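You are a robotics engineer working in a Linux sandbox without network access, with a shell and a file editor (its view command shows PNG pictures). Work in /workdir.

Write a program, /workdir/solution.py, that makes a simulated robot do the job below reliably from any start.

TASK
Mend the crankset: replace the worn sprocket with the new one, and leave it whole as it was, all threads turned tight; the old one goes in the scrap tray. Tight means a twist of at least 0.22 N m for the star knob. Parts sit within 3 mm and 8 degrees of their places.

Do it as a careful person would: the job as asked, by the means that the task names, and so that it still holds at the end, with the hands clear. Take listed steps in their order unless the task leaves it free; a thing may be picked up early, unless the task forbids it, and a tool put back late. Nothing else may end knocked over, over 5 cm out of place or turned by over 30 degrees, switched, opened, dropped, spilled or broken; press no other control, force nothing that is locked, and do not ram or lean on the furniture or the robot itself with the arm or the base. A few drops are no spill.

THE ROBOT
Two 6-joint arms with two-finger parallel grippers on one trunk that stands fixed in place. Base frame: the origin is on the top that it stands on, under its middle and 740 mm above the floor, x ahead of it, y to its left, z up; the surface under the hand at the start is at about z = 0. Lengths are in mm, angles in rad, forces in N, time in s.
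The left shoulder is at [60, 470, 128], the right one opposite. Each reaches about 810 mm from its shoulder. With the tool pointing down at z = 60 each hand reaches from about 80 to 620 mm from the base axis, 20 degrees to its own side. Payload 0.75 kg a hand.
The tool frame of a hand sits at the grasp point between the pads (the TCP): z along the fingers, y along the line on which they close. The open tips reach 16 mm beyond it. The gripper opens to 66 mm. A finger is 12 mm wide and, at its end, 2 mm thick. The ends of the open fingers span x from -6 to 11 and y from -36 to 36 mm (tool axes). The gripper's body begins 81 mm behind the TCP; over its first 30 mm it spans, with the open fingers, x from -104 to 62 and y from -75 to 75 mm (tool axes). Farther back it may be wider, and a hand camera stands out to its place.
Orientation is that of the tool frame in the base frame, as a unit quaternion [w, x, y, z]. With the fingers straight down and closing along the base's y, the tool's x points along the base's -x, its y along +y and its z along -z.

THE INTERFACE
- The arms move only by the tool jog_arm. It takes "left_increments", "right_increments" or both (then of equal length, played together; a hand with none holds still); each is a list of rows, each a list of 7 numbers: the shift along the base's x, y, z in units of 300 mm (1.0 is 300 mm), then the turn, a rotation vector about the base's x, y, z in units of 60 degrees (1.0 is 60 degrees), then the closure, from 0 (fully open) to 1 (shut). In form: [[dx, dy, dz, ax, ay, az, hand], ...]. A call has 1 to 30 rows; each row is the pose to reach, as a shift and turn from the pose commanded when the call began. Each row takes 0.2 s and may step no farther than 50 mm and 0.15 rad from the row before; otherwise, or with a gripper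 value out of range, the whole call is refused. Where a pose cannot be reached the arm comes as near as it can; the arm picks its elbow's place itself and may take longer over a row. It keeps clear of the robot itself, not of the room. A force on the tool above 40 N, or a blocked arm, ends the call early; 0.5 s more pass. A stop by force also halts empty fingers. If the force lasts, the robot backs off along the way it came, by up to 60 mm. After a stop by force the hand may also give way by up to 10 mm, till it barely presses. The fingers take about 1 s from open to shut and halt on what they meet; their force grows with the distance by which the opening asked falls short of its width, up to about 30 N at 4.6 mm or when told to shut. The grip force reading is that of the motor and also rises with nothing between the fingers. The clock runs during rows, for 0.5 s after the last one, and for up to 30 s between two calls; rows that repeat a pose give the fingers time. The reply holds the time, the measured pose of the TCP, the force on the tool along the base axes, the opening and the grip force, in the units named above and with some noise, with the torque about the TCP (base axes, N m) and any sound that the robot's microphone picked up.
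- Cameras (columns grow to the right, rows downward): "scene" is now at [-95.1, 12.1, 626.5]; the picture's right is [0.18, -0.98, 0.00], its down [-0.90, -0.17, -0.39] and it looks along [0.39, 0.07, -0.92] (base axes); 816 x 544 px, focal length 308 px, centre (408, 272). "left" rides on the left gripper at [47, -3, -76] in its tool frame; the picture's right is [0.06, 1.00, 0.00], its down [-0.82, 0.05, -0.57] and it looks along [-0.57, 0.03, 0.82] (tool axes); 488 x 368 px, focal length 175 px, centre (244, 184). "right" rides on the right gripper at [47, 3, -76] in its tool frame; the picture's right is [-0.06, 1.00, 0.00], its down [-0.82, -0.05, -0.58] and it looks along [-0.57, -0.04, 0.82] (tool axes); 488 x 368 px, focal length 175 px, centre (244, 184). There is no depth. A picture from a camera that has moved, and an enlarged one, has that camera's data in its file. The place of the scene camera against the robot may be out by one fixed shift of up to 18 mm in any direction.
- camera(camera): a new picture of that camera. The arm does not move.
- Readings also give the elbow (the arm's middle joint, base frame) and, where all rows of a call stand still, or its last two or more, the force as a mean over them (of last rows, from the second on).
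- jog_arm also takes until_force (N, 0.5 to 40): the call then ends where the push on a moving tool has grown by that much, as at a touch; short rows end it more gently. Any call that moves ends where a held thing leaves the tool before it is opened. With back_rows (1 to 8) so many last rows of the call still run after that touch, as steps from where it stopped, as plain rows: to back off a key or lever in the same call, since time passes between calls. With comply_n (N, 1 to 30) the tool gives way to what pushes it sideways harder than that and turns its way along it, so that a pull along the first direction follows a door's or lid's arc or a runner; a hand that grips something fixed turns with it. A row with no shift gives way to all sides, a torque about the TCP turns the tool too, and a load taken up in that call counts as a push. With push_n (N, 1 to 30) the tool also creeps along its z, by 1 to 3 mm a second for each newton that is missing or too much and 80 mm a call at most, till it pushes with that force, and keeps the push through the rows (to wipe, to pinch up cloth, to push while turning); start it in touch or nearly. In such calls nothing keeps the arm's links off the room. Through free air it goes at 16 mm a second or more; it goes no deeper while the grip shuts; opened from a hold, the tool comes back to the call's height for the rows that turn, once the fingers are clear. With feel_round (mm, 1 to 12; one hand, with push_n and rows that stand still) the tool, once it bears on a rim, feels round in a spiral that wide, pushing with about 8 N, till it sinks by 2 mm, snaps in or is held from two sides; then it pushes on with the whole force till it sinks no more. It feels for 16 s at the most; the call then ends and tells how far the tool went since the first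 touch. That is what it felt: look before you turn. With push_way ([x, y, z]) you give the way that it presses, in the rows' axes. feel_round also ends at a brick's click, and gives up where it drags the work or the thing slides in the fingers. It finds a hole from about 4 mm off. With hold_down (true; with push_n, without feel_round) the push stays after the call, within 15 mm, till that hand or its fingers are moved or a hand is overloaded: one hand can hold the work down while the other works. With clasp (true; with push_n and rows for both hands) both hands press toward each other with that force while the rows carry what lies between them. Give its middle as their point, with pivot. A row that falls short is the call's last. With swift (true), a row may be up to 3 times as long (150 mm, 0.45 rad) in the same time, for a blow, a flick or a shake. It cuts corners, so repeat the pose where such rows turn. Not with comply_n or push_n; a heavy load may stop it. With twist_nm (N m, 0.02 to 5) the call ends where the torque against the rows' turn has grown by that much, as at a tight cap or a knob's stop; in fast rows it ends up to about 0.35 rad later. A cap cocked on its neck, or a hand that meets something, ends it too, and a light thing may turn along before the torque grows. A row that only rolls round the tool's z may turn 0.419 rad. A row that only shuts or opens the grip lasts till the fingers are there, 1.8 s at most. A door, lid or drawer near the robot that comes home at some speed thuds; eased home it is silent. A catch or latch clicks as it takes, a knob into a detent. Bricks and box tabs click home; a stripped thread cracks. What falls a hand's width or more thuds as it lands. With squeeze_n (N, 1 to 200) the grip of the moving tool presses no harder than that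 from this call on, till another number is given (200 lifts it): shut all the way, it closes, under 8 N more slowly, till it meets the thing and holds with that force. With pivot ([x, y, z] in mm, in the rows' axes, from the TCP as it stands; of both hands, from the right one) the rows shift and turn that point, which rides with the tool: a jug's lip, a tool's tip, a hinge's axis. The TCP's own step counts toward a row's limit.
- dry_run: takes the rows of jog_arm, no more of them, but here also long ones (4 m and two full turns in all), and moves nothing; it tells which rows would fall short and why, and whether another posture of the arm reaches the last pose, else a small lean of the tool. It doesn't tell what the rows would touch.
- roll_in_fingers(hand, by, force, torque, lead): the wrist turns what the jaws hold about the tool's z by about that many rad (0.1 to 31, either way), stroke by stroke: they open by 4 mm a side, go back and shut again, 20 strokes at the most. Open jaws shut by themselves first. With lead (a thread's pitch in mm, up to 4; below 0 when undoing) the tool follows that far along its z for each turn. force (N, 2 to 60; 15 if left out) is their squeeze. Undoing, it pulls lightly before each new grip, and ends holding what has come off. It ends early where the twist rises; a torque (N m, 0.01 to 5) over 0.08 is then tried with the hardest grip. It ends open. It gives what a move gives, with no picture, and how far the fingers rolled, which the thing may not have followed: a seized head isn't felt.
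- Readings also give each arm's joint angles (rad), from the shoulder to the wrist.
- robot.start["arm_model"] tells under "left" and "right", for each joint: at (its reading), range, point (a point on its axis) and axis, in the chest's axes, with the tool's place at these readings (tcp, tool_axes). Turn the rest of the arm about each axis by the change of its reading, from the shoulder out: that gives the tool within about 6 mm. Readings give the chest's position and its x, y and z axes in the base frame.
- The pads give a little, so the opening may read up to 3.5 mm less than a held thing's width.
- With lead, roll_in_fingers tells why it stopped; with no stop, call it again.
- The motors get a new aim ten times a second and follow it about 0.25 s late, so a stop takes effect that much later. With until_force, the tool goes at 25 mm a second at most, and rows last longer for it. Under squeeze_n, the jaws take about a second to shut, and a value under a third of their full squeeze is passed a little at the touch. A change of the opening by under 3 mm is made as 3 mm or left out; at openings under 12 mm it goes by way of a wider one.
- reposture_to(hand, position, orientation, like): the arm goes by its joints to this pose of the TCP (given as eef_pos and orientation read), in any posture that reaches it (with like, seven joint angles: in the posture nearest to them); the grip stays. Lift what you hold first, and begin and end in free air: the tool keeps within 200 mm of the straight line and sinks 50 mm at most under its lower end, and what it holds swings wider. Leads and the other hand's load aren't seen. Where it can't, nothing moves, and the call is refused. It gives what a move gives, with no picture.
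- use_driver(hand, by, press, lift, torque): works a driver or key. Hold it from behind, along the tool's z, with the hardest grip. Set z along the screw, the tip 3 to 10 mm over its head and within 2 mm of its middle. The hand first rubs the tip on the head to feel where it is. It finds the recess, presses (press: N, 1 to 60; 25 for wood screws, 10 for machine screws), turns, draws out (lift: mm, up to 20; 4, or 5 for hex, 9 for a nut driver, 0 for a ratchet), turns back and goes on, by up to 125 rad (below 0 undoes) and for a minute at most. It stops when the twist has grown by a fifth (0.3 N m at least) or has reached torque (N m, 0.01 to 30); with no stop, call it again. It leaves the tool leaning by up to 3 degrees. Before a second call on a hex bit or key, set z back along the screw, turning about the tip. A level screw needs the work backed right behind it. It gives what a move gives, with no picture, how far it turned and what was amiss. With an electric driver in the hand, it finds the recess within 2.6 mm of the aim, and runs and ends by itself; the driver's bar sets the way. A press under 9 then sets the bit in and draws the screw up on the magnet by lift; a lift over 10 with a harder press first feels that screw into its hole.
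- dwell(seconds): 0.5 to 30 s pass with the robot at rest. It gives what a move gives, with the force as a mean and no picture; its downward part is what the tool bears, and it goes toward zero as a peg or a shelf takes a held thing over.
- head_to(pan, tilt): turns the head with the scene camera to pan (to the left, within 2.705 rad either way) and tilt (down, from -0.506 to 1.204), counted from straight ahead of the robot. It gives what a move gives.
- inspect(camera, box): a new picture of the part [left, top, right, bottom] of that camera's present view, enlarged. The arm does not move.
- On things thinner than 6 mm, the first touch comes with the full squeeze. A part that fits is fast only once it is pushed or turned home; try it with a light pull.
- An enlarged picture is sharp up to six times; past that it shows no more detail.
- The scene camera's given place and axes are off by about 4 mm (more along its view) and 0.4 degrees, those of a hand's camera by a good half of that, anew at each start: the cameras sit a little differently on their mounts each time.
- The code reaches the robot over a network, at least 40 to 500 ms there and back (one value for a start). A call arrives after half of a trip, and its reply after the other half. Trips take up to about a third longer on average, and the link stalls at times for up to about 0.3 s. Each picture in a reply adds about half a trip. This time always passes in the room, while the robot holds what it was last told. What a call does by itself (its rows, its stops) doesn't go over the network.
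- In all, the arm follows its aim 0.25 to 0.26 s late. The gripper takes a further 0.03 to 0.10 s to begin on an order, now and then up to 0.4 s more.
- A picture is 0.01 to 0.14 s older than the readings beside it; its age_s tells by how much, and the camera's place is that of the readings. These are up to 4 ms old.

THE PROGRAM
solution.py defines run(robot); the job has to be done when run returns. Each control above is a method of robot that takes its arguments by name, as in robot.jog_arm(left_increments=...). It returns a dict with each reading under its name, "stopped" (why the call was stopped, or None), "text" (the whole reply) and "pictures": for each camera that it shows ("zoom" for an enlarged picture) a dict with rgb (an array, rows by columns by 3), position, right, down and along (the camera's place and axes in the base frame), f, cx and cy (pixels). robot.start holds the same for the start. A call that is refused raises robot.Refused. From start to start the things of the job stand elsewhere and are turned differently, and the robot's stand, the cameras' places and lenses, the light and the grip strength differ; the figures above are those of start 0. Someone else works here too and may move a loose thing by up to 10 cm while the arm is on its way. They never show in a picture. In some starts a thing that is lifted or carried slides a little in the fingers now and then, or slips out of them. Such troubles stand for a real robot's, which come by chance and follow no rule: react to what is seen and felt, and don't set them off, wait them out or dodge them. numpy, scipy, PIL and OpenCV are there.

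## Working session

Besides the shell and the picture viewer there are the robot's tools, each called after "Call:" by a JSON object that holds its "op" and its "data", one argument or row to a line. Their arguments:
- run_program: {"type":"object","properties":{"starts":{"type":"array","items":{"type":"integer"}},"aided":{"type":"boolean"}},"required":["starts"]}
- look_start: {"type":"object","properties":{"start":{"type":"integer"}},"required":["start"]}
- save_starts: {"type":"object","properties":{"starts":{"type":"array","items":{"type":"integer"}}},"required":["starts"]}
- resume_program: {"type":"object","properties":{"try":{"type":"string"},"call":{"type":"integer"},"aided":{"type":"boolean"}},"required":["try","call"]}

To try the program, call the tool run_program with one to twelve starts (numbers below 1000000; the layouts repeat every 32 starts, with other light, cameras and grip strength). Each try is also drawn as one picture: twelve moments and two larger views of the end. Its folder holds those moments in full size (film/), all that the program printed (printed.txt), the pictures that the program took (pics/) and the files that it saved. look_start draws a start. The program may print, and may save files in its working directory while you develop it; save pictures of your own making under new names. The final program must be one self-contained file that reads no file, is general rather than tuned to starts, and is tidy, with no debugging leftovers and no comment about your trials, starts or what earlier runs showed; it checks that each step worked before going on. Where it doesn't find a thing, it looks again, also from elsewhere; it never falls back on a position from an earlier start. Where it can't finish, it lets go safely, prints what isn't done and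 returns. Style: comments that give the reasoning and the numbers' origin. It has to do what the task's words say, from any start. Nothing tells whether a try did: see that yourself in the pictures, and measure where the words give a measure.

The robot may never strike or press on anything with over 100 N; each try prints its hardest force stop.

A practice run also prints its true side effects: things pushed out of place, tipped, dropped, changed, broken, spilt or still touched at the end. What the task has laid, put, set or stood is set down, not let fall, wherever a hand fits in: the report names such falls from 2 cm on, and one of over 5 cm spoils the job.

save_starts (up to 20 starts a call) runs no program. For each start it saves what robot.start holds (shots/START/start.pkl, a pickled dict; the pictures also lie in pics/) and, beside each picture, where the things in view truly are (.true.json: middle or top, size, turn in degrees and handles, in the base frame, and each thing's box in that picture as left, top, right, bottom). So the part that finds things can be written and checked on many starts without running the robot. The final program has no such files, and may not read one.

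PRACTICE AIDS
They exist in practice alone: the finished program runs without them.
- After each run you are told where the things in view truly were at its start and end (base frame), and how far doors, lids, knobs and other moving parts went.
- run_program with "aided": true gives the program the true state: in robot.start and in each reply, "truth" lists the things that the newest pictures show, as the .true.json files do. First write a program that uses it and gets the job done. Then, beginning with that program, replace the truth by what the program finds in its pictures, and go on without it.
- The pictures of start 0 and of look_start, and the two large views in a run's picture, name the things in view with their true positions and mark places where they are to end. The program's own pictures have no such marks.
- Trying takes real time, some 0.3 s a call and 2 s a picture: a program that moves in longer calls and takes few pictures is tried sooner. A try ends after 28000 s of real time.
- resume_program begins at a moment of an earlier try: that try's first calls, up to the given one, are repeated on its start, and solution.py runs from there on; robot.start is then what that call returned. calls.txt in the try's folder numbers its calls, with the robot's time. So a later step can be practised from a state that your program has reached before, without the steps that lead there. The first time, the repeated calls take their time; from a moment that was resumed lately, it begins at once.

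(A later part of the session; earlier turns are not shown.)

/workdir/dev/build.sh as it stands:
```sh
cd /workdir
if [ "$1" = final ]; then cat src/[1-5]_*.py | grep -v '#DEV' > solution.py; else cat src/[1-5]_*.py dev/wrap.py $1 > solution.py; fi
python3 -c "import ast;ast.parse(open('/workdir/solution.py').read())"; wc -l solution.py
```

```bash
cd /workdir; cat src/1_geometry.py src/2_shapes.py
```

```text
"""Replace the worn sprocket of a crankset and put the old one in the scrap tray.

The arm on the crankset's side unscrews the star knob, lays knob, crank, spacer and worn
sprocket on bare spots of the bench, builds the stack up again with the new sprocket and
tightens the knob. The other arm takes the worn sprocket over from the bench between them.

The square holes have only 0.3 mm of play a side, far less than the arms' error. So each
arm is first calibrated with its own camera, every part is located by fitting its outline
to the pictures, and the last fraction of a millimetre is found by feel.

A part that has been moved, or has slipped from the fingers, is looked for again and stood
upright if need be; the step then goes on from wherever the part is.

Units are mm, rad, N and N m. Poses are 4 x 4 matrices, in the base frame unless said
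otherwise. Sizes of parts and fingers were measured in enlarged pictures.
"""
from collections import namedtuple
from itertools import product

import cv2
import numpy as np
from numpy.linalg import inv, norm
from scipy.optimize import least_squares
from scipy.spatial.transform import Rotation


class GiveUp(Exception):
    """A step failed in spite of its retries."""


# ---------------------------------------------------------------------------- geometry

def rotation(vector):
    return Rotation.from_rotvec(vector).as_matrix()


def rotvec(matrix):
    return Rotation.from_matrix(matrix[:3, :3]).as_rotvec()


def pose(place=(0, 0, 0), axes=None, yaw=0.0):
    T = np.eye(4)
    T[:3, :3] = rotation([0, 0, yaw]) if axes is None else axes
    T[:3, 3] = place
    return T


def downward(place, yaw):
    """Pose of a hand with the fingers straight down; its camera looks toward `yaw`."""
    return pose(place, yaw=yaw) @ np.diag([-1.0, 1, -1, 1])


def leaning(angle):
    """A turn that tips what is upright toward +x."""
    return pose(axes=rotation([0, angle, 0]))


def raised(T, by):
    return pose([0, 0, by]) @ T


def at_height(T, z):
    return raised(T, z - T[2, 3])


def level(T, z=0):
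    """The pose T laid flat at height z."""
    return pose([*T[:2, 3], z], yaw=yaw_of(T))


def apply(T, points):
    return np.asarray(points, float) @ T[:3, :3].T + T[:3, 3]


def yaw_of(T):
    """Turn about the vertical. It is read off the y axis, which `downward` leaves alone."""
    return np.arctan2(-T[0, 1], T[1, 1])


def tilt_of(T):
    return np.arccos(np.clip(T[2, 2], -1, 1))


def apart(A, B):
    """Horizontal distance between two poses."""
    return norm(A[:2, 3] - B[:2, 3])


def wrap(angle, period=2 * np.pi):
    return (angle + period / 2) % period - period / 2


def nearest_rotation(matrix):
    """Axes are given rounded, so they have to be made orthonormal again."""
    u, _, v = np.linalg.svd(matrix)
    return u @ v


# ------------------------------------------------------------------------------ shapes
# An outline is an array of edge points, one row (x, y, z, tangent) each, in the frame of
# its thing and as seen from the point `eye`. A part's frame has its origin under the
# middle of its hole. The stand's frame lies on the bench under the shaft, x along the crank.

DISC = 53.0         # top of the mounted sprocket's disc over the bench
SHOULDER = 104.0    # top of the square shaft
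STUD_TOP = 115.0    # top of the M8 stud on it
PITCH = 1.25        # of an M8 thread
HOLE = 6.3          # half the width of the parts' square holes
TRAY_FLOOR = 4.0


def ring(radius, z, n, centre=(0, 0)):
    a = (np.arange(n) + 0.5) * 2 * np.pi / n
    return np.column_stack([centre[0] + radius * np.cos(a), centre[1] + radius * np.sin(a),
                            np.full(n, z), -np.sin(a), np.cos(a), np.zeros(n)])


def around(T, radius, height):
    """Points on both rims of an upright cylinder that stands at the pose T."""
    return apply(T, np.vstack([ring(radius, z, 16)[:, :3] for z in (0, height)]))


def line(a, b, n, margin=0.08):
    a, b = np.array(a, float), np.array(b, float)
    t = np.linspace(margin, 1 - margin, n)[:, None]
    return np.hstack([a + t * (b - a), np.tile((b - a) / norm(b - a), (n, 1))])


def rectangle(half_x, half_y, z, n, margin=0.15):
    c = [(half_x, -half_y, z), (half_x, half_y, z), (-half_x, half_y, z), (-half_x, -half_y, z)]
    return np.vstack([line(c[i - 1], c[i], n, margin) for i in range(4)])


def polar_curve(radius, angles):
    def points(a):
        return np.column_stack([radius(a) * np.cos(a), radius(a) * np.sin(a), 0 * a])
    tangents = points(angles + 1e-4) - points(angles - 1e-4)
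    return np.hstack([points(angles), tangents / norm(tangents, axis=1, keepdims=True)])


def wall_edge(eye, plan, profile):
    """Silhouette of a wall with an anticlockwise ground plan and a profile of (inset, z)."""
    outward = np.column_stack([plan[:, 4], -plan[:, 3]])
    inset, z = np.array(profile, float).T
    offset = ((plan[:, :2] - eye[:2]) * outward).sum(1)
    k = ((offset[:, None] - inset) / (eye[2] - z)).argmax(1)
    return np.column_stack([plan[:, :2] - outward * inset[k, None], z[k], plan[:, 3:]])


def turned(profile, centre=(0, 0)):
    """Corner points of a turned body with a profile of (radius, z)."""
    return np.vstack([ring(r, z, 72, centre)[:, :3] for r, z in profile])


def silhouette(eye, solids, n):
    """The joint outline of convex solids, given by their corners, with up to n points on each."""
    basis = np.linalg.svd(solids[0].mean(0, keepdims=True) - eye)[2]

    def flat(points):
        rays = (points - eye) @ basis.T
        return np.float32(1000 * rays[:, 1:] / rays[:, :1])
    hulls = [points[cv2.convexHull(flat(points), returnPoints=False).ravel()] for points in solids]
    edges = []
    for hull in hulls:
        loop = np.vstack([hull, hull[:1]])
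        length = np.r_[0, np.cumsum(norm(np.diff(flat(loop), axis=0), axis=1))]
        places = (np.arange(n) / n + [[-0.005], [0], [0.005]]) % 1 * length[-1]
        behind, points, ahead = np.dstack([np.interp(places, length, c) for c in loop.T])
        others = [flat(other) for other in hulls if other is not hull]
        seen = [all(cv2.pointPolygonTest(other, p, False) < 0 for other in others)
                for p in flat(points).tolist()]
        edges.append(np.hstack([points, (ahead - behind) / norm(ahead - behind, axis=1)[:, None]])[seen])
    return np.vstack(edges)


def unhidden(eye, edges, cylinders):
    """The edge points that none of the upright cylinders (x, y, r, bottom, top) covers."""
    rays = eye - edges[:, :3]
    slope = rays[:, :2] / rays[:, 2:]
    seen = np.ones(len(edges), bool)
    for x, y, r, bottom, top in cylinders:
        low, high = np.maximum(bottom - edges[:, 2], 0.2), top - edges[:, 2]
        offset = edges[:, :2] - [x, y]
        rise = np.clip(-(offset * slope).sum(1) / ((slope ** 2).sum(1) + 1e-9), low, high)
        seen &= (high <= low) | (norm(offset + slope * rise[:, None], axis=1) > r)
    return edges[seen]


def square_hole(eye, height):
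    """The hole's upper rim and as much of the lower one as shows through it."""
    lower = rectangle(HOLE, HOLE, 0, 8)
    at_top = lower[:, :2] + height / eye[2] * (eye[:2] - lower[:, :2])
    return np.vstack([rectangle(HOLE, HOLE, height, 10), lower[(abs(at_top) < HOLE - 0.4).all(1)]])


STAR = polar_curve(lambda a: 20.1 + 1.76 * np.cos(6 * a), np.arange(-7, 83) * np.pi / 45)
STAR_PROFILE = [(3.1, 10.9), (0, 13.8), (0, 24.9), (3.9, 28)]
# Each two opposite lobes of the knob make one convex solid.
LOBES = [np.vstack([STAR.reshape(2, 3, 15, 6)[:, k, :, :3].reshape(-1, 3) * (1 - inset / 20) + [0, 0, z]
                    for inset, z in STAR_PROFILE]) for k in range(3)]
STEM = turned([(10.3, 0), (11, 0.7), (11, 14)])
SPACER = turned([(12.2, 0), (13.05, 0.9), (13.05, 17.1), (12.2, 18)])
BOSS = turned([(13.2, 0), (13.8, 0.6), (13.8, 15.4), (13.2, 16)])
BAR = np.array([(x, y, z) for x in (5, 108.5) for y in (-8.6, 8.6) for z in (4.4, 13)])
MID_HANDLE = np.array([99.2, 0, 42])
HANDLE = turned([(10.7, 18.6), (11.9, 49.2), (11, 63.9), (9.6, 66)], MID_HANDLE)


def knob_outline(eye):
    return wall_edge(eye, STAR, STAR_PROFILE)


def spacer_outline(eye):
    face = ring(12.2, 18, 48)
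    return np.vstack([square_hole(eye, 18), silhouette(eye, [SPACER], 56), face[face[:, :2] @ eye[:2] > 0]])


def crank_outline(eye):
    bar = np.vstack([line((18, -8.6, 0), (80, -8.6, 0), 16), line((80, 8.6, 0), (18, 8.6, 0), 16)])
    return np.vstack([square_hole(eye, 16), wall_edge(eye, bar, [(0, 4.4), (0, 13)]),
                      silhouette(eye, [BOSS], 48), silhouette(eye, [HANDLE], 60)])


def sprocket_outline(eye):
    """What both sprockets share: the hub and four round holes in the 3 mm disc."""
    holes = np.vstack([ring(7.55, 0, 20, (x, y)) for x in (-22.1, 22.1) for y in (-22.1, 22.1)])
    holes = wall_edge(eye, holes * [1, 1, 1, -1, -1, 1], [(0, 0), (0, 3)])
    return np.vstack([unhidden(eye, holes, [(0, 0, 17, 0, 21)]),
                      rectangle(HOLE, HOLE, 21, 10), ring(15.7, 20.6, 24)])


def new_sprocket_outline(eye):
    def radius(angle):
        from_tip = abs(wrap(angle * 12 / np.pi, 1))     # in pitches; there are 24 teeth
        return np.interp(from_tip, [0, 0.04, 0.29, 0.5], [52.5, 52.5, 46.4, 45.4])
    on_teeth = (np.arange(24)[:, None] + [-0.24, -0.15, 0.15, 0.24, 0.5]).ravel() * np.pi / 12
    return np.vstack([sprocket_outline(eye),
                      wall_edge(eye, polar_curve(radius, on_teeth), [(0, 0), (0, 3)])])


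def tray_outline(eye):
    return rectangle(75, 80, 32, 40, 0.05)      # from above its floor, that is just the rim


def finger_outline(gap):
    """The fingertips' edges in the tool frame."""
    g = gap / 2
    corners = np.array([(10.1, g + 13.2, -4), (6, g + 4.7, 16), (6, g, 16), (-3.1, g, 16),
                        (-10.8, g + 2.2, -4)])
    return np.vstack([line(c[i], c[i + 1], 15)
                      for c in (corners, corners * [1, -1, 1]) for i in (0, 2, 3)])


# A way to grip: the hand's pose about the grip point, and how much clearance in mm it is
# worth to avoid it. With `then`, it only serves to lay the part down again in that posture,
# whose frame is at `change` in that of the present one.
Hold = namedtuple("Hold", "hand cost then change", defaults=(None, np.eye(4)))


class Posture:
    """How a part looks and is held when it stands upright."""

    def __init__(self, outline, body, period, colour, grip=(0, 0, 0), width=0):
        self.outline = outline
        self.body = np.array(body, float)   # upright cylinders (x, y, r, bottom, top)
        self.period = period                # the turn after which it looks the same
        self.colour = colour                # its colour patch: name, radius, place on the part
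        self.grip = np.array(grip, float)   # where the TCP goes
        self.width = self.least = width     # between the fingers, at the most and at the least
        self.round = period < np.pi         # whether they may close on it from any side
        self.frame = np.eye(4)              # the part's own frame in that of the posture
        # A leaning or reversed hand still gets at a part that lies close to the robot.
        self.holds = []
        for yaw in np.arange(0, 24, 1 if self.round else 12) * np.pi / 12:
            for lean in (0, 0.3, -0.3, 0.55, -0.55):
                hand, askew = pose(yaw=yaw) @ leaning(lean) @ downward(0, 0), abs(wrap(yaw, period))
                odd = lean or askew > 2
                self.holds.append(Hold(hand, 25 + 20 * abs(lean), self) if odd else Hold(hand, 4 * askew))

    def settle(self, T):
        """The posture and level pose for which a fit T, which may lean a little, stands."""
        return self, pose(apply(T, self.grip), yaw=yaw_of(T)) @ pose(-self.grip)


class Fallen(Posture):
    """The same for a part that has fallen over, in a level frame on the bench under its point
    `middle`: it is turned by `spin` about its own axis, then tipped toward +x."""

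    def __init__(self, upright, solids, middle, width, tilt, spin=0.0, righted=None):
        self.kind = upright, solids, middle, width
        frame = leaning(tilt) @ pose(yaw=spin) @ inv(pose(middle))
        frame = raised(frame, -apply(frame, np.vstack(solids))[:, 2].min())
        solids, body = [apply(frame, points) for points in solids], []
        for x, y, r, bottom, top in upright.body:
            points = around(frame @ pose([x, y, bottom]), r, top - bottom)
            centre = points.mean(0)[:2]
            body.append((*centre, norm(points[:, :2] - centre, axis=1).max(), 0, points[:, 2].max()))
        colour, radius, patch = upright.colour
        # The knob on its head shows the same six lobes as upright; its bore tells the two apart.
        copies, bore = (6, [ring(4.3, 28, 50)]) if tilt > 3 else (1, [])
        super().__init__(lambda eye: np.vstack([silhouette(eye, solids, 60), *bore]), body,
                         2 * np.pi / copies, (colour, radius, apply(frame, patch)),
                         apply(frame, middle), width)
        self.round, self.frame = False, frame
        # The hand takes it leaning one way and sets it down leaning the other. Its body stays
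        # 15 mm off the bench at 40 degrees toward its long side and 50 toward the camera.
        righted = righted or upright
        turn, back = tilt - tilt_of(righted.frame), (0, 0, max(20 - self.grip[2], 0))
        self.holds = []
        for side in (pose(yaw=k * self.period) for k in range(copies)):
            change = side @ frame @ inv(righted.frame)
            for yaw, share, cost in ((0, 4 / 9, 0), (np.pi, 5 / 9, 3)):
                hand = downward(back, yaw)
                self.holds += [Hold(side @ leaning(share * turn) @ hand, cost, righted, change),
                               Hold(side @ hand, 14, self, side)]
        if self.grip[2] > 50:               # under the crank's boss, the camera has to be underneath
            self.holds = self.holds[2:3]

    def settle(self, T):
        return super().settle(T) if self.period < np.pi else fallen_at(T @ self.frame, *self.kind)


class Rolled(Fallen):
    """The spacer on its side. If it has rolled up against something, it is first moved by its
    end faces, with the hand leaning away from that."""

    settle = Posture.settle

    def __init__(self, upright):
        super().__init__(upright, [SPACER], (0, 0, 11), 26, np.pi / 2)
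        self.least = 18
        for yaw, lean in product((np.pi / 2, -np.pi / 2), (0, 0.35, -0.35, 0.7, -0.7)):
            roll = pose(axes=rotation([lean, 0, 0]))
            self.holds.append(Hold(roll @ downward((-2, 0, 7), yaw), 20 + 20 * abs(lean), self,
                                   pose(self.grip) @ roll @ pose(-self.grip)))


def fallen_at(T, *kind):
    """The posture and its level pose for a part whose own frame lies at T."""
    _, tilt, spin = Rotation.from_matrix(T[:3, :3]).as_euler("ZYZ")
    posture = Fallen(*kind, tilt, spin)
    return posture, T @ inv(posture.frame)


class Part:
    """A loose thing and where it is now. It has the attributes of its present posture."""

    def __init__(self, name, seat, *postures):
        self.name = name
        self.seat = seat                    # height of its underside on the shaft
        self.postures = postures            # in the order in which they are tried on a picture
        self.posture = self.upright = next(p for p in postures if not isinstance(p, Fallen))
        self.pose = None
        self.spot = None                    # a free place for it on the bench
        self.place = "bench"                # or "shaft", "hand", "tray"

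    def __getattr__(self, name):
        return getattr(self.posture, name)

    def fills(self, gap):
        """Whether shut fingers with this opening hold the part; their pads give by about 1 mm."""
        return self.least - 4 < gap + 1 < self.width + 4

    def turns(self, T, sweep=2 * np.pi):
        """The pose T turned in steps over the sweep, as far as that makes it look different."""
        step = 1.6 / max(norm(self.body[:, :2], axis=1) / 2 + self.body[:, 2])     # 1.6 mm at its rim
        n = round(min(sweep, self.period) / step / 2)
        return [T @ pose(yaw=k * step) for k in range(-n, n + 1)]

    def surroundings(self, T, margin):
        """Points round the part at the pose T, to frame it in a picture."""
        return np.vstack([around(T @ pose([x, y, bottom]), r + margin, top - bottom)
                          for x, y, r, bottom, top in self.body])


def make_parts():
    """Knob, crank, spacer, worn and new sprocket, tray.

    The fingertips reach 16 mm beyond the TCP, so these grips leave them 2 to 5 mm over the
    bench or the sprocket's disc. The crank is held by its bar, near its centre of mass.
    """
    knob = Posture(knob_outline, [(0, 0, 22, 13, 28), (0, 0, 11, 0, 13)], np.pi / 3,
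                   ("red", 19, (0, 0, 22)), (0, 0, 21), 41)
    bar = [(x, 0, 11, 3, 14) for x in range(20, 95, 10)]
    crank = Posture(crank_outline, [(0, 0, 14, 0, 16), (100, 0, 12, 3, 66), *bar], 2 * np.pi,
                    ("yellow", 11, (100, 0, 45)), (50, 0, 19), 18)
    spacer = Posture(spacer_outline, [(0, 0, 13, 0, 18)], np.pi / 2,
                     ("yellow", 12, (0, 0, 12)), (0, 0, 19), 26)
    worn, new = [Posture(outline, [(0, 0, 52, 0, 3), (0, 0, 16, 0, 21)], np.pi / 2,
                         (colour, 46, (0, 0, 3)), (0, 0, 22), 32)
                 for outline, colour in ((sprocket_outline, "rust"), (new_sprocket_outline, "steel"))]
    walls = [(x, y, 6, 0, 32) for x, y in rectangle(72, 77, 0, 16, 0)[:, :2]]
    # A knob that has fallen lies on its rim, on rim and stem (about 0.9 rad), or on its head.
    by_lobes = knob, [STEM, *LOBES], (0, 0, 20), 41
    on_side = [Fallen(*by_lobes, tilt, k * np.pi / 12) for tilt in (np.pi / 2, 0.9) for k in range(4)]
    return (Part("star knob", 105, Fallen(*by_lobes, np.pi, righted=on_side[0]), knob, *on_side),
            Part("crank", 89, crank),
            Part("spacer", 71, spacer, Rolled(spacer)),
            Part("worn sprocket", 50, worn), Part("new sprocket", 50, new),
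            Part("scrap tray", 0, Posture(tray_outline, walls, np.pi, ("red", 74, (0, 0, 16)))))


def outline_on_shaft(part, z):
    """A part's outline at height z on the shaft, without what the shaft hides."""
    shaft = [(0, 0, 6.2, 0, SHOULDER - z), (0, 0, 4.2, 0, STUD_TOP - z)]
    return lambda eye: unhidden(eye, part.outline(eye), shaft)


def stand_outline(stack):
    """Outline of the stand with these parts on its shaft: its plate and the sprocket's holes."""
    bearing = [(0, 0, 30, 8, 36), (0, 34, 14, 8, 22), (0, -34, 14, 8, 22), (0, 0, 9, 8, STUD_TOP)]
    covers = bearing + [c + [0, 0, 1, p.seat, p.seat] for p in stack for c in p.body]
    edges = [rectangle(50, 70, 8, 40, 0.02)]
    if stack:
        edges += [ring(7.3, DISC, 14, (x, y)) for x in (-22, 22) for y in (-22, 22)]
    return lambda eye: unhidden(eye, np.vstack(edges), covers)
```

```bash
cd /workdir; bash dev/o.sh 048_start152 325 375 2>/dev/null | cut -c1-260 | head -50; cat dev/o.sh
```

```text
# o.sh RUN_START from to [exclude]
awk -v a=$2 -v b=$3 '($1+0>=a && $1+0<=b)' /workdir/runs/$(printf %03d ${1%_*})_*[a-z]${1#*_}/out.txt | grep -v "${4:-@@}" | sed 's/  */ /g;s/\[ /[/g;s/ \]/]/g;s/\. / /g;s/\.\]/]/g;s/-0 /0 /g;s/\.0,/,/g' | cut -c1-170
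```

```bash
cd /workdir; cat src/3_vision.py
```

```text
# ------------------------------------------------------------------------------ vision

class View:
    """A picture with its camera."""

    def __init__(self, picture):
        self.focal = picture["f"]
        self.centre = np.array([picture["cx"], picture["cy"]]) - 0.5
        axes = np.column_stack([picture["right"], picture["down"], picture["along"]])
        self.pose = pose(picture["position"], nearest_rotation(axes))
        # The square root evens out the grain between dark and bright areas.
        self.image = cv2.GaussianBlur(np.sqrt(np.float32(picture["rgb"]) + 4), (0, 0), 1.0)
        self.size = np.array(self.image.shape[1::-1])
        self.open = np.pad(np.ones(self.size[::-1] - 6, np.uint8), 3)

    def pixels(self, points):
        local = (points - self.pose[:3, 3]) @ self.pose[:3, :3]
        return self.centre + self.focal * local[..., :2] / np.maximum(local[..., 2:], 1)

    def in_line(self, point, z):
        """The point at height z that shows in the same place as this one."""
        eye = self.pose[:3, 3]
        return eye + (point - eye) * (z - eye[2]) / (point[2] - eye[2])

    def colours(self, pixels):
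        return cv2.remap(self.image, np.float32(pixels), None, cv2.INTER_LINEAR,
                         borderMode=cv2.BORDER_REPLICATE)

    def shows(self, pixels):
        index = np.clip(np.round(pixels), 0, self.size - 1).astype(int)
        return self.open[index[..., 1], index[..., 0]] > 0

    def cover(self, points, convex=True):
        """Leave out what lies behind these points, such as a finger."""
        corners = np.int32(np.round(self.pixels(points)))
        cv2.fillPoly(self.open, [cv2.convexHull(corners) if convex else corners], 0)

    def hide(self, part, T):
        for x, y, r, bottom, top in part.body:
            self.cover(around(T @ pose([x, y, bottom]), r + 1.5, top - bottom))

    def keep_red(self):
        """Leave only the edges between red and grey, whose ratios of red to green are 1.7 and 1."""
        self.image = np.dstack([15 * np.clip(self.image[..., 0] / self.image[..., 1], 1.1, 1.3)] * 3)

    def project(self, outline, T):
        """The outline's visible points, with their pixels and normals in the picture."""
        edges = outline(apply(inv(T), self.pose[:3, 3]))
        edges = edges[self.shows(self.pixels(apply(T, edges[:, :3])))]
        pixels = self.pixels(apply(T, edges[:, :3]))
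        along = self.pixels(apply(T, edges[:, :3] + 0.1 * edges[:, 3:])) - pixels
        along /= norm(along, axis=1, keepdims=True) + 1e-12
        return edges[:, :3], pixels, along[:, ::-1] * [1, -1]

    def box_round(self, points, most=4.0):
        """The box, in the picture's own proportions, to enlarge for these points."""
        pixels = np.clip(self.pixels(points), 0, self.size)
        low, high = pixels.min(0), pixels.max(0)
        size = np.round(self.size * np.clip(((high - low) / self.size).max(), 1 / most, 1))
        corner = np.round(np.clip((low + high - size) / 2, 0, self.size - size))
        return [int(c) for c in np.r_[corner, corner + size]]

    def nearest_edges(self, pixels, normals, reach):
        """For each point the best edge within `reach` pixels along its normal, and its contrast."""
        steps = np.arange(-reach - 1, reach + 1.01, 0.5)
        across = pixels[:, None] + steps[:, None] * normals[:, None]
        along = normals[:, None, ::-1] * [-1, 1]
        profile = sum(self.colours(across + k * along) for k in (-1.5, 0, 1.5)) / 3
        slope = norm(profile[:, 2:] - profile[:, :-2], axis=2)
        before, here, after, steps = slope[:, :-2], slope[:, 1:-1], slope[:, 2:], steps[2:-2]
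        peak = (here >= before) & (here >= after) & (here > 0.12)   # weaker ones are grain
        best = np.arange(len(pixels)), (peak * np.sqrt(here) * np.exp(-(steps / reach) ** 2)).argmax(1)
        between = 0.25 * (after - before) / np.maximum(2 * here - before - after, 1e-6)
        shift = (steps + peak * between)[best]
        return pixels + shift[:, None] * normals, (peak * here)[best]


def search(view, outline, guesses, reach):
    """Slide each guessed pose up to `reach` mm across the picture; give the best match."""
    camera = view.pose[:3, 3]
    depth = max((guesses[0][:3, 3] - camera) @ view.pose[:3, 2], 30)
    span = int(min(reach * view.focal / depth, 100)) + 2
    gx, gy = cv2.Sobel(view.image, -1, 1, 0) / 8, cv2.Sobel(view.image, -1, 0, 1) / 8
    strength = []                           # of the edges in each of eight directions
    for a in np.arange(8) * np.pi / 8:
        c, s = np.float32(np.cos(a)), np.float32(np.sin(a))
        edge = np.clip(norm(gx * c + gy * s, axis=2) - 0.7 * norm(gy * c - gx * s, axis=2), 0, 0.5)
        edge = cv2.GaussianBlur(cv2.dilate(edge, np.ones((3, 3))), (0, 0), 1.5)
        strength.append(np.pad(edge * view.open, span))
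    best_score, best = 0, guesses[0]
    for guess in guesses:
        for scale in (1, 0.95, 1.05):
            T = pose((scale - 1) * (guess[:3, 3] - camera)) @ guess
            points, pixels, normals = view.project(outline, T)
            directions = np.round(np.arctan2(normals[:, 1], normals[:, 0]) * 8 / np.pi) % 8
            score = np.zeros((2 * span + 1, 2 * span + 1), np.float32)
            for (x, y), k in zip(np.round(pixels).astype(int), directions.astype(int)):
                score += strength[k][y:y + 2 * span + 1, x:x + 2 * span + 1]
            _, top, _, where = cv2.minMaxLoc(score)
            if top > best_score:
                depth = (apply(T, points).mean(0) - camera) @ view.pose[:3, 2]
                shift = (np.array(where) - span) * depth / view.focal
                best_score, best = top, pose(view.pose[:3, :2] @ shift) @ T
    return best


def refine(view, outline, T, doubt, expected=None, pivot=(0, 0, 0), widest=8):
    """Fit the pose T to the edges in the view; give it with the share of points that match.

    `doubt` says how far the shifts along and turns about the thing's own axes, at its point
    `pivot`, are likely to differ from `expected`. That settles what a picture leaves open.
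    Edges are first sought `widest` pixels off, then ever nearer.
    """
    expected = T if expected is None else expected
    stiffness = np.diag(1 / np.square(doubt))
    to_pivot = pose(pivot)

    def misses(trial):
        return ((found - view.pixels(apply(trial, points))) * normals).sum(1)
    for reach in [r for r in (24, 16, 12, 10, 8, 6, 4, 3, 2, 2) if r <= widest]:
        points, pixels, normals = view.project(outline, T)
        if len(points) < 20:
            return T, 0.0
        found, contrast = view.nearest_edges(pixels, normals, reach)
        for _ in range(4):                  # Gauss-Newton steps, in which stray edges count for little
            miss = misses(T)
            J = np.column_stack([(miss - misses(T @ pose(0.01 * e))) / 0.01 for e in np.eye(3)])
            J = np.hstack([J, np.cross(points - pivot, J)])
            weight = np.minimum(contrast / 0.4, 1) / (1 + (miss / (0.3 * reach)) ** 2) ** 2
            weight /= (0.5 * reach) ** 2
            back = inv(T @ to_pivot) @ expected @ to_pivot
            step = np.linalg.solve(J.T @ (J * weight[:, None]) + stiffness,
                                   J.T @ (weight * miss) + stiffness @ np.r_[back[:3, 3], rotvec(back)])
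            T = T @ to_pivot @ pose(step[:3], rotation(step[3:])) @ inv(to_pivot)
    dev_fit([(view, points)], T, (contrast > 0) & (abs(misses(T)) < 1))  #DEV
    return T, np.mean((contrast > 0) & (abs(misses(T)) < 1))


def fit_propped(view, sprocket, near):
    """Fit a sprocket that has one edge up on something; on the tray's rim it leans by 0.35 rad."""
    fits = []
    for tilt, way in product((0.15, 0.33), np.arange(8) * np.pi / 4):
        guess = level(near, 52 * np.sin(tilt)) @ pose(yaw=way) @ leaning(tilt)
        T = search(view, sprocket.outline, sprocket.turns(guess), 20)
        expected = at_height(T, guess[2, 3])
        fits.append(refine(view, sprocket.outline, T, [20, 20, 4, 0.1, 0.1, 0.1], expected))
    return max(fits, key=lambda fit: fit[1])


def fit_tumbled(view, crank, place):
    """Fit a crank that lies anyhow: first its handle, which shows at `place`, then the turn about
    that. Give the posture, its pose and the share of points that match."""
    def fit(solids, guesses, reach, lean):
        def outline(eye):
            return silhouette(eye, solids, 60)
        T = search(view, outline, [T @ pose(-MID_HANDLE) for T in guesses], reach)
        middle, tilt = apply(T, MID_HANDLE), min(tilt_of(T), np.pi / 2)
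        height = 38 * np.cos(tilt) + 12 * np.sin(tilt)      # with the handle's foot on the bench
        T = pose(view.in_line(middle, height) - middle) @ T
        return refine(view, outline, T, [3, 3, 3, lean, lean, 0.15], pivot=MID_HANDLE, widest=12)
    solids, spins = [HANDLE, BOSS, BAR], np.arange(-1.8, 1.8, 0.04)
    fits = [fit([HANDLE], [pose(view.in_line(place, 20), yaw=yaw) @ leaning(tilt) for yaw in yaws], 20, 0.05)
            for tilt, yaws in product((0.6, 1.1, 1.54), np.arange(64).reshape(4, -1) * np.pi / 32)]
    for likeliest in (6, 2):
        fits = [fit(solids, [T @ pose(MID_HANDLE, yaw=spin) for spin in spins], 3, 0.15)
                for T, _ in sorted(fits, key=lambda fit: -fit[1])[:likeliest]]
    T, quality = max(fits, key=lambda fit: fit[1])
    # It is taken by the handle, unless it stands on that with the bar straight up.
    middle, width = ((44, 0, 17), 18) if T[2, 0] < -0.95 else (MID_HANDLE, 23)
    return *fallen_at(T, crank.upright, solids, middle, width), quality


# Maps of the bench have a cell every 3 mm and cover all that the arms reach from above.
CELL = 3.0
GRID = np.stack(np.meshgrid(np.arange(-330, 570, CELL), np.arange(-660, 660, CELL), indexing="ij"), -1)


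def cell_of(xy):
    index = np.round((np.asarray(xy)[..., :2] - GRID[0, 0]) / CELL).astype(int)
    index = np.clip(index, 0, np.array(GRID.shape[:2]) - 1)
    return index[..., 0], index[..., 1]


def disc(radius):
    n = int(radius / CELL)
    return np.uint8(np.hypot(*np.mgrid[-n:n + 1, -n:n + 1]) * CELL <= radius)


def distance_to(mask):
    return CELL * cv2.distanceTransform(np.uint8(~mask), cv2.DIST_L2, 5)


def beyond(bare):
    """What lies beyond the edges of a bench whose empty parts are given."""
    broad = cv2.morphologyEx(np.uint8(bare), cv2.MORPH_OPEN, disc(15))
    bench = max(cv2.findContours(broad, cv2.RETR_EXTERNAL, cv2.CHAIN_APPROX_SIMPLE)[0], key=cv2.contourArea)
    return cv2.fillPoly(np.zeros_like(broad), [cv2.convexHull(bench)], 1) == 0


class TopView:
    """A picture redrawn from above for things at height z, in colours relative to the bench.

    Ratios to the bench's own colour cancel the light and the camera's colour cast.
    """

    def __init__(self, view, z, blur=0.5):
        points = np.dstack([GRID, np.full(GRID.shape[:2], z)])
        pixels = view.pixels(points)
        self.seen = view.shows(pixels) & (apply(inv(view.pose), points)[..., 2] > 20)
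        r, g, b = cv2.split(np.log(cv2.GaussianBlur(view.colours(pixels), (0, 0), blur) ** 2 + 4))
        # The strip between the two arms' feet is bench for certain.
        strip = self.seen & (abs(GRID[..., 0] - 70) < 120) & (abs(GRID[..., 1]) < 360)
        bench = strip if strip.sum() > 500 else self.seen
        self.light, self.redness, self.yellowness = [c - np.median(c[bench]) for c in (g, r - g, g - b)]

    def likeness(self, colour):
        """From 0 to 1, how well each cell has that colour."""
        saturation = np.hypot(self.redness, self.yellowness)
        if colour == "steel":
            return self.seen * (saturation < 0.25) * np.clip(self.light + 0.1, 0, 1)
        # Hues lie at 4 to 14 degrees for knob and tray, 30 for rust, 60 to 78 for handle and brass.
        low, high, least = {"red": (-15, 19, 0.55), "rust": (19, 45, 0.3), "yellow": (48, 95, 0.4)}[colour]
        hue = np.degrees(np.arctan2(self.yellowness, self.redness))
        return np.float32(self.seen & (hue > low) & (hue < high) & (saturation > least))

    def patches(self, colour, radius, allowed=True):
        """Up to four places (x, y) of round patches of that colour and size, the likeliest first."""
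        inner, gap, outer = disc(radius), disc(1.2 * radius + 6), disc(1.2 * radius + 18)
        band = outer - np.pad(gap, (len(outer) - len(gap)) // 2)

        def mean(values, area):
            return cv2.filter2D(np.float32(values), -1, np.float32(area / area.sum()))
        likeness = self.likeness(colour)
        ground = self.bare() + (colour != "red") * self.likeness("red")     # the bench or the tray
        score = allowed * (mean(likeness, inner) - mean(likeness, band)) * mean(ground, band) ** 2
        found = []
        while len(found) < 4 and score.max() > 0.02:
            found.append(GRID.reshape(-1, 2)[score.argmax()])
            score[norm(GRID - found[-1], axis=2) < 1.5 * radius + 12] = 0
        return found

    def red_rectangle(self, sides):
        """The pose of a red area with about these sides, the shorter along its x; or None."""
        red = cv2.morphologyEx(np.uint8(self.likeness("red")), cv2.MORPH_CLOSE, disc(9))
        for contour in cv2.findContours(red, cv2.RETR_EXTERNAL, cv2.CHAIN_APPROX_NONE)[0]:
            middle, size, angle = cv2.minAreaRect(np.float32(GRID[contour[:, 0, 1], contour[:, 0, 0]]))
            if (abs(np.sort(size) - sides) < 25).all():
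                return pose([*middle, 0], yaw=np.radians(angle + 90 * (size[0] > size[1])))
        return None

    def bare(self):
        """Where the empty bench shows. The floor beyond its edge is yellower by about 0.1."""
        alike = (abs(self.redness) < 0.1) & (abs(self.yellowness) < 0.055) & (abs(self.light) < 0.5)
        return cv2.morphologyEx(np.uint8(alike & self.seen), cv2.MORPH_CLOSE, disc(7)) > 0

    def white_sheets(self, known):
        """White areas that stand out from their ground: the instruction card, a tall tent."""
        white = np.uint8(self.seen & (self.light > 0.5) & ~known)
        white = cv2.morphologyEx(white, cv2.MORPH_CLOSE, disc(15))
        sheets = np.zeros(white.shape, bool)
        for contour in cv2.findContours(white, cv2.RETR_EXTERNAL, cv2.CHAIN_APPROX_SIMPLE)[0]:
            inside = cv2.fillPoly(np.zeros_like(white), [cv2.convexHull(contour)], 1) > 0
            around = (abs(distance_to(inside) - 12) < 6) & self.seen
            if inside.sum() * CELL ** 2 > 600 and around.any() and \
                    np.percentile(self.light[inside], 75) - np.median(self.light[around]) > 0.5:
                sheets |= inside
        return sheets
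```

```bash
cd /workdir; bash dev/o.sh 48_152 283 385 | head -70; grep STOPPED runs/048_start152/out.txt | cut -c1-420
```

```text
283 travel [1 241 167] 0.0 z 167.0 2 12 12
285 shaft new sprocket [0.5 0.3 1 0.2 0.2 0.3] 0.91 T[0, 240, 61.0],-90,0
285 == fit spacer
287 grasp 0 1 room 17.0
287 travel [40 114 70] 15.0 z 169.0 2 12 12
289 locate spacer [16.8 126 1.6] [-22.9 12.5 0.6 0 0 21.2] 0.04 T[-14, 78, 9.0],87,0
289 travel [295 470 315] 109.0 z 315.0 2 12 12
293 spot spacer 0 [-13.7 79 -1.3] -3.0 0.72
294 spot spacer 0 [-12.2 157.6 -0.2] -1.0 0.13
295 spot spacer 0 [-103.1 -80.9 -1.2] -15.0 0.35
296 spot spacer 0 [-187.2 240.8 -1] 21.0 0.22
296 spot spacer 90 [-14.3 77.6 -0.1] -137.0 0.17
296 spot spacer 90 [-20 155.6 0.2] -89.0 0.18
296 spot spacer 90 [-105.1 -83.6 -0.1] -156.0 0.42
296 spot spacer 90 [-181.4 231.9 0.7] -77.0 0.33
297 CRAMPED spacer crank
297 == shift crank
300 grasp 0 0 room 10.0
300 travel [-60 123 68] -0.0 z 317.0 2 9 9
303 locate crank [-109.4 122.5 -1.7] [0.4 -0.4 -0.4 -0.2 -0.4 0.1] 0.83 T[-62, 123, 32.0],0,1
304 reach 0 [0.3 -0.4 -0.2 0 -0.1 0] [-2 -1 4]
308 reach 3 [0.1 -0.2 -1 -0.3 0.1 0.2] [2 4 4]
309 shut crank 17.2 [2 5 9]
312 spot for crank [147 159] 270.0 27.0 60.0 edge 76.0
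312 travel [147 159 43] -90.0 z 55.0 2 12 12
314 grip crank [-0.4 0.1 2.5 2 0.3 0.2] [49.7 0.1 15] 0.94 17.2 T[146, 163, 56.0],-90,1
320 reach 5 [1 -1 -1.3 -0.7 -0.1 -0.1] [1 4 1]
321 lower 5 [1.1 -1.8 3.3 -0.8 -0.2 0.2] [0 -2 7]
322 lower 3.8 [0.9 -1.6 2.2 -0.7 -0.4 -0.1] [2 -5 9]
326 locate crank [148.8 207.8 0.2] [0.7 0.5 0.2 0.8 -0.2 -0] 0.84 T[147, 159, 32.0],-90,1
326 == fit spacer
328 grasp ODD 32 36 room 5.0
328 travel [-25 102 62] 117.0 z 62.0 3 12 12
331 locate spacer [-13.3 77.8 0.9] [0.3 -1.1 0.9 -0.3 -0.7 0.5] 0.93 T[-14, 78, 9.0],87,0
338 reach 5 [0.4 2 -0.3 0.5 -0.2 -0] [1 0 -6]
342 reach 3 [0.1 -0.5 0.3 0 0.1 -0.2] [-1 2 3]
343 shut spacer 24.4 [3 6 2]
347 spot for spacer [39 123] 300.0 17.0 12.0 edge 185.0
347 travel [39 123 43] -60.0 z 57.0 3 12 12
352 reach 1 [0.7 0.4 -0.3 -0.1 -0.2 0.1] [0 7 1]
353 lower 5 [1 -1.7 9.3 -0.6 -0.3 -0] [0 0 3]
354 STOPPED None ["left hand out of reach, approached as far as the arm can: row 4 (row 4: the arm would meet the robot's body; short by 3.0 mm and 0.0 rad)"] [40.1 122 1
354 lower 5 [1 -0.7 7.2 -0.9 -0.3 0] [1 1 4]
355 STOPPED None ["left hand out of reach, approached as far as the arm can: row 1 (row 1: the arm would meet the robot's body; short by 4.0 mm and 0.0 rad)"] [40.1 122 1
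355 lower 5 [1 -0.7 7.2 -0.9 -0.3 0] [1 1 4]
359 locate spacer [39.7 123.2 0.3] [-0.4 1.2 0.3 0.2 -0.3 0.1] 0.95 T[38, 122, 9.0],-90,0
361 grasp 0 2 room 28.0
361 travel [295 470 315] 33.0 z 315.0 2 11 11
367 aim [-1.9 0 0] [[-4.9 -7.8 -2.5 3.5 -3.6 -5.5]
367 travel [40 123 69] -59.0 z 319.0 2 12 12
370 locate spacer [39.6 122.5 0.5] [0 -0.6 0.2 0.1 -0.3 0.1] 0.97 T[38, 122, 9.0],-90,0
372 reach 1 [-0.4 0.7 -1 0.2 -0.1 0.1] [0 7 -1]
374 reach 1 [0.4 0.1 -0.7 0.1 0 0] [-1 7 1]
375 shut spacer 24.6 [-1 7 -0]
376 travel [1 241 154] 30.0 z 154.0 2 12 12
378 grip spacer [1.1 0.7 0.3 0.5 -0.3 -0.5] [-0.9 0 17.9] 0.86 24.6 T[0, 240, 146.0],0,1
379 reach 0 [1.1 -0.1 0.1 0 -0.2 0.3] [1 -1 4]
380 stand [0.1 0.4 0.1 -0.1 0 -0.1] 0.91
381 grip spacer [0 0 0.1 0.2 -0.2 -0.1] [-0.9 0 17.8] 0.9 24.6 T[1, 240, 128.0],0,0
384 reach 3 [0.5 0 -0.2 0.2 0.4 0.6] [-2 -5 -0]
354 STOPPED None ["left hand out of reach, approached as far as the arm can: row 4 (row 4: the arm would meet the robot's body; short by 3.0 mm and 0.0 rad)"] [ 40.1 122.   19.2] [ 2.8 18.3 -6.3  3.6 -2.6 -4. ]
355 STOPPED None ["left hand out of reach, approached as far as the arm can: row 1 (row 1: the arm would meet the robot's body; short by 4.0 mm and 0.0 rad)"] [ 40.1 122.   19.2] [  2.8  22.4 -18.2   3.7   2.2  -5.3]
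```

```bash
cd /workdir; bash dev/build.sh final; python3 dev/lint.py; awk 'length>110' solution.py; grep -n "note(\|dev_\|truth\|traceback\|open(\"" solution.py | head; md5sum solution.py; cp solution.py dev/final_48.py
```

```text
1970 solution.py
unused local tray_outline eye
unused def run
undefined top inset
undefined top z
undefined top x
undefined top y
False []
e774249749db93b9f78d4301abfe10bb  solution.py
```

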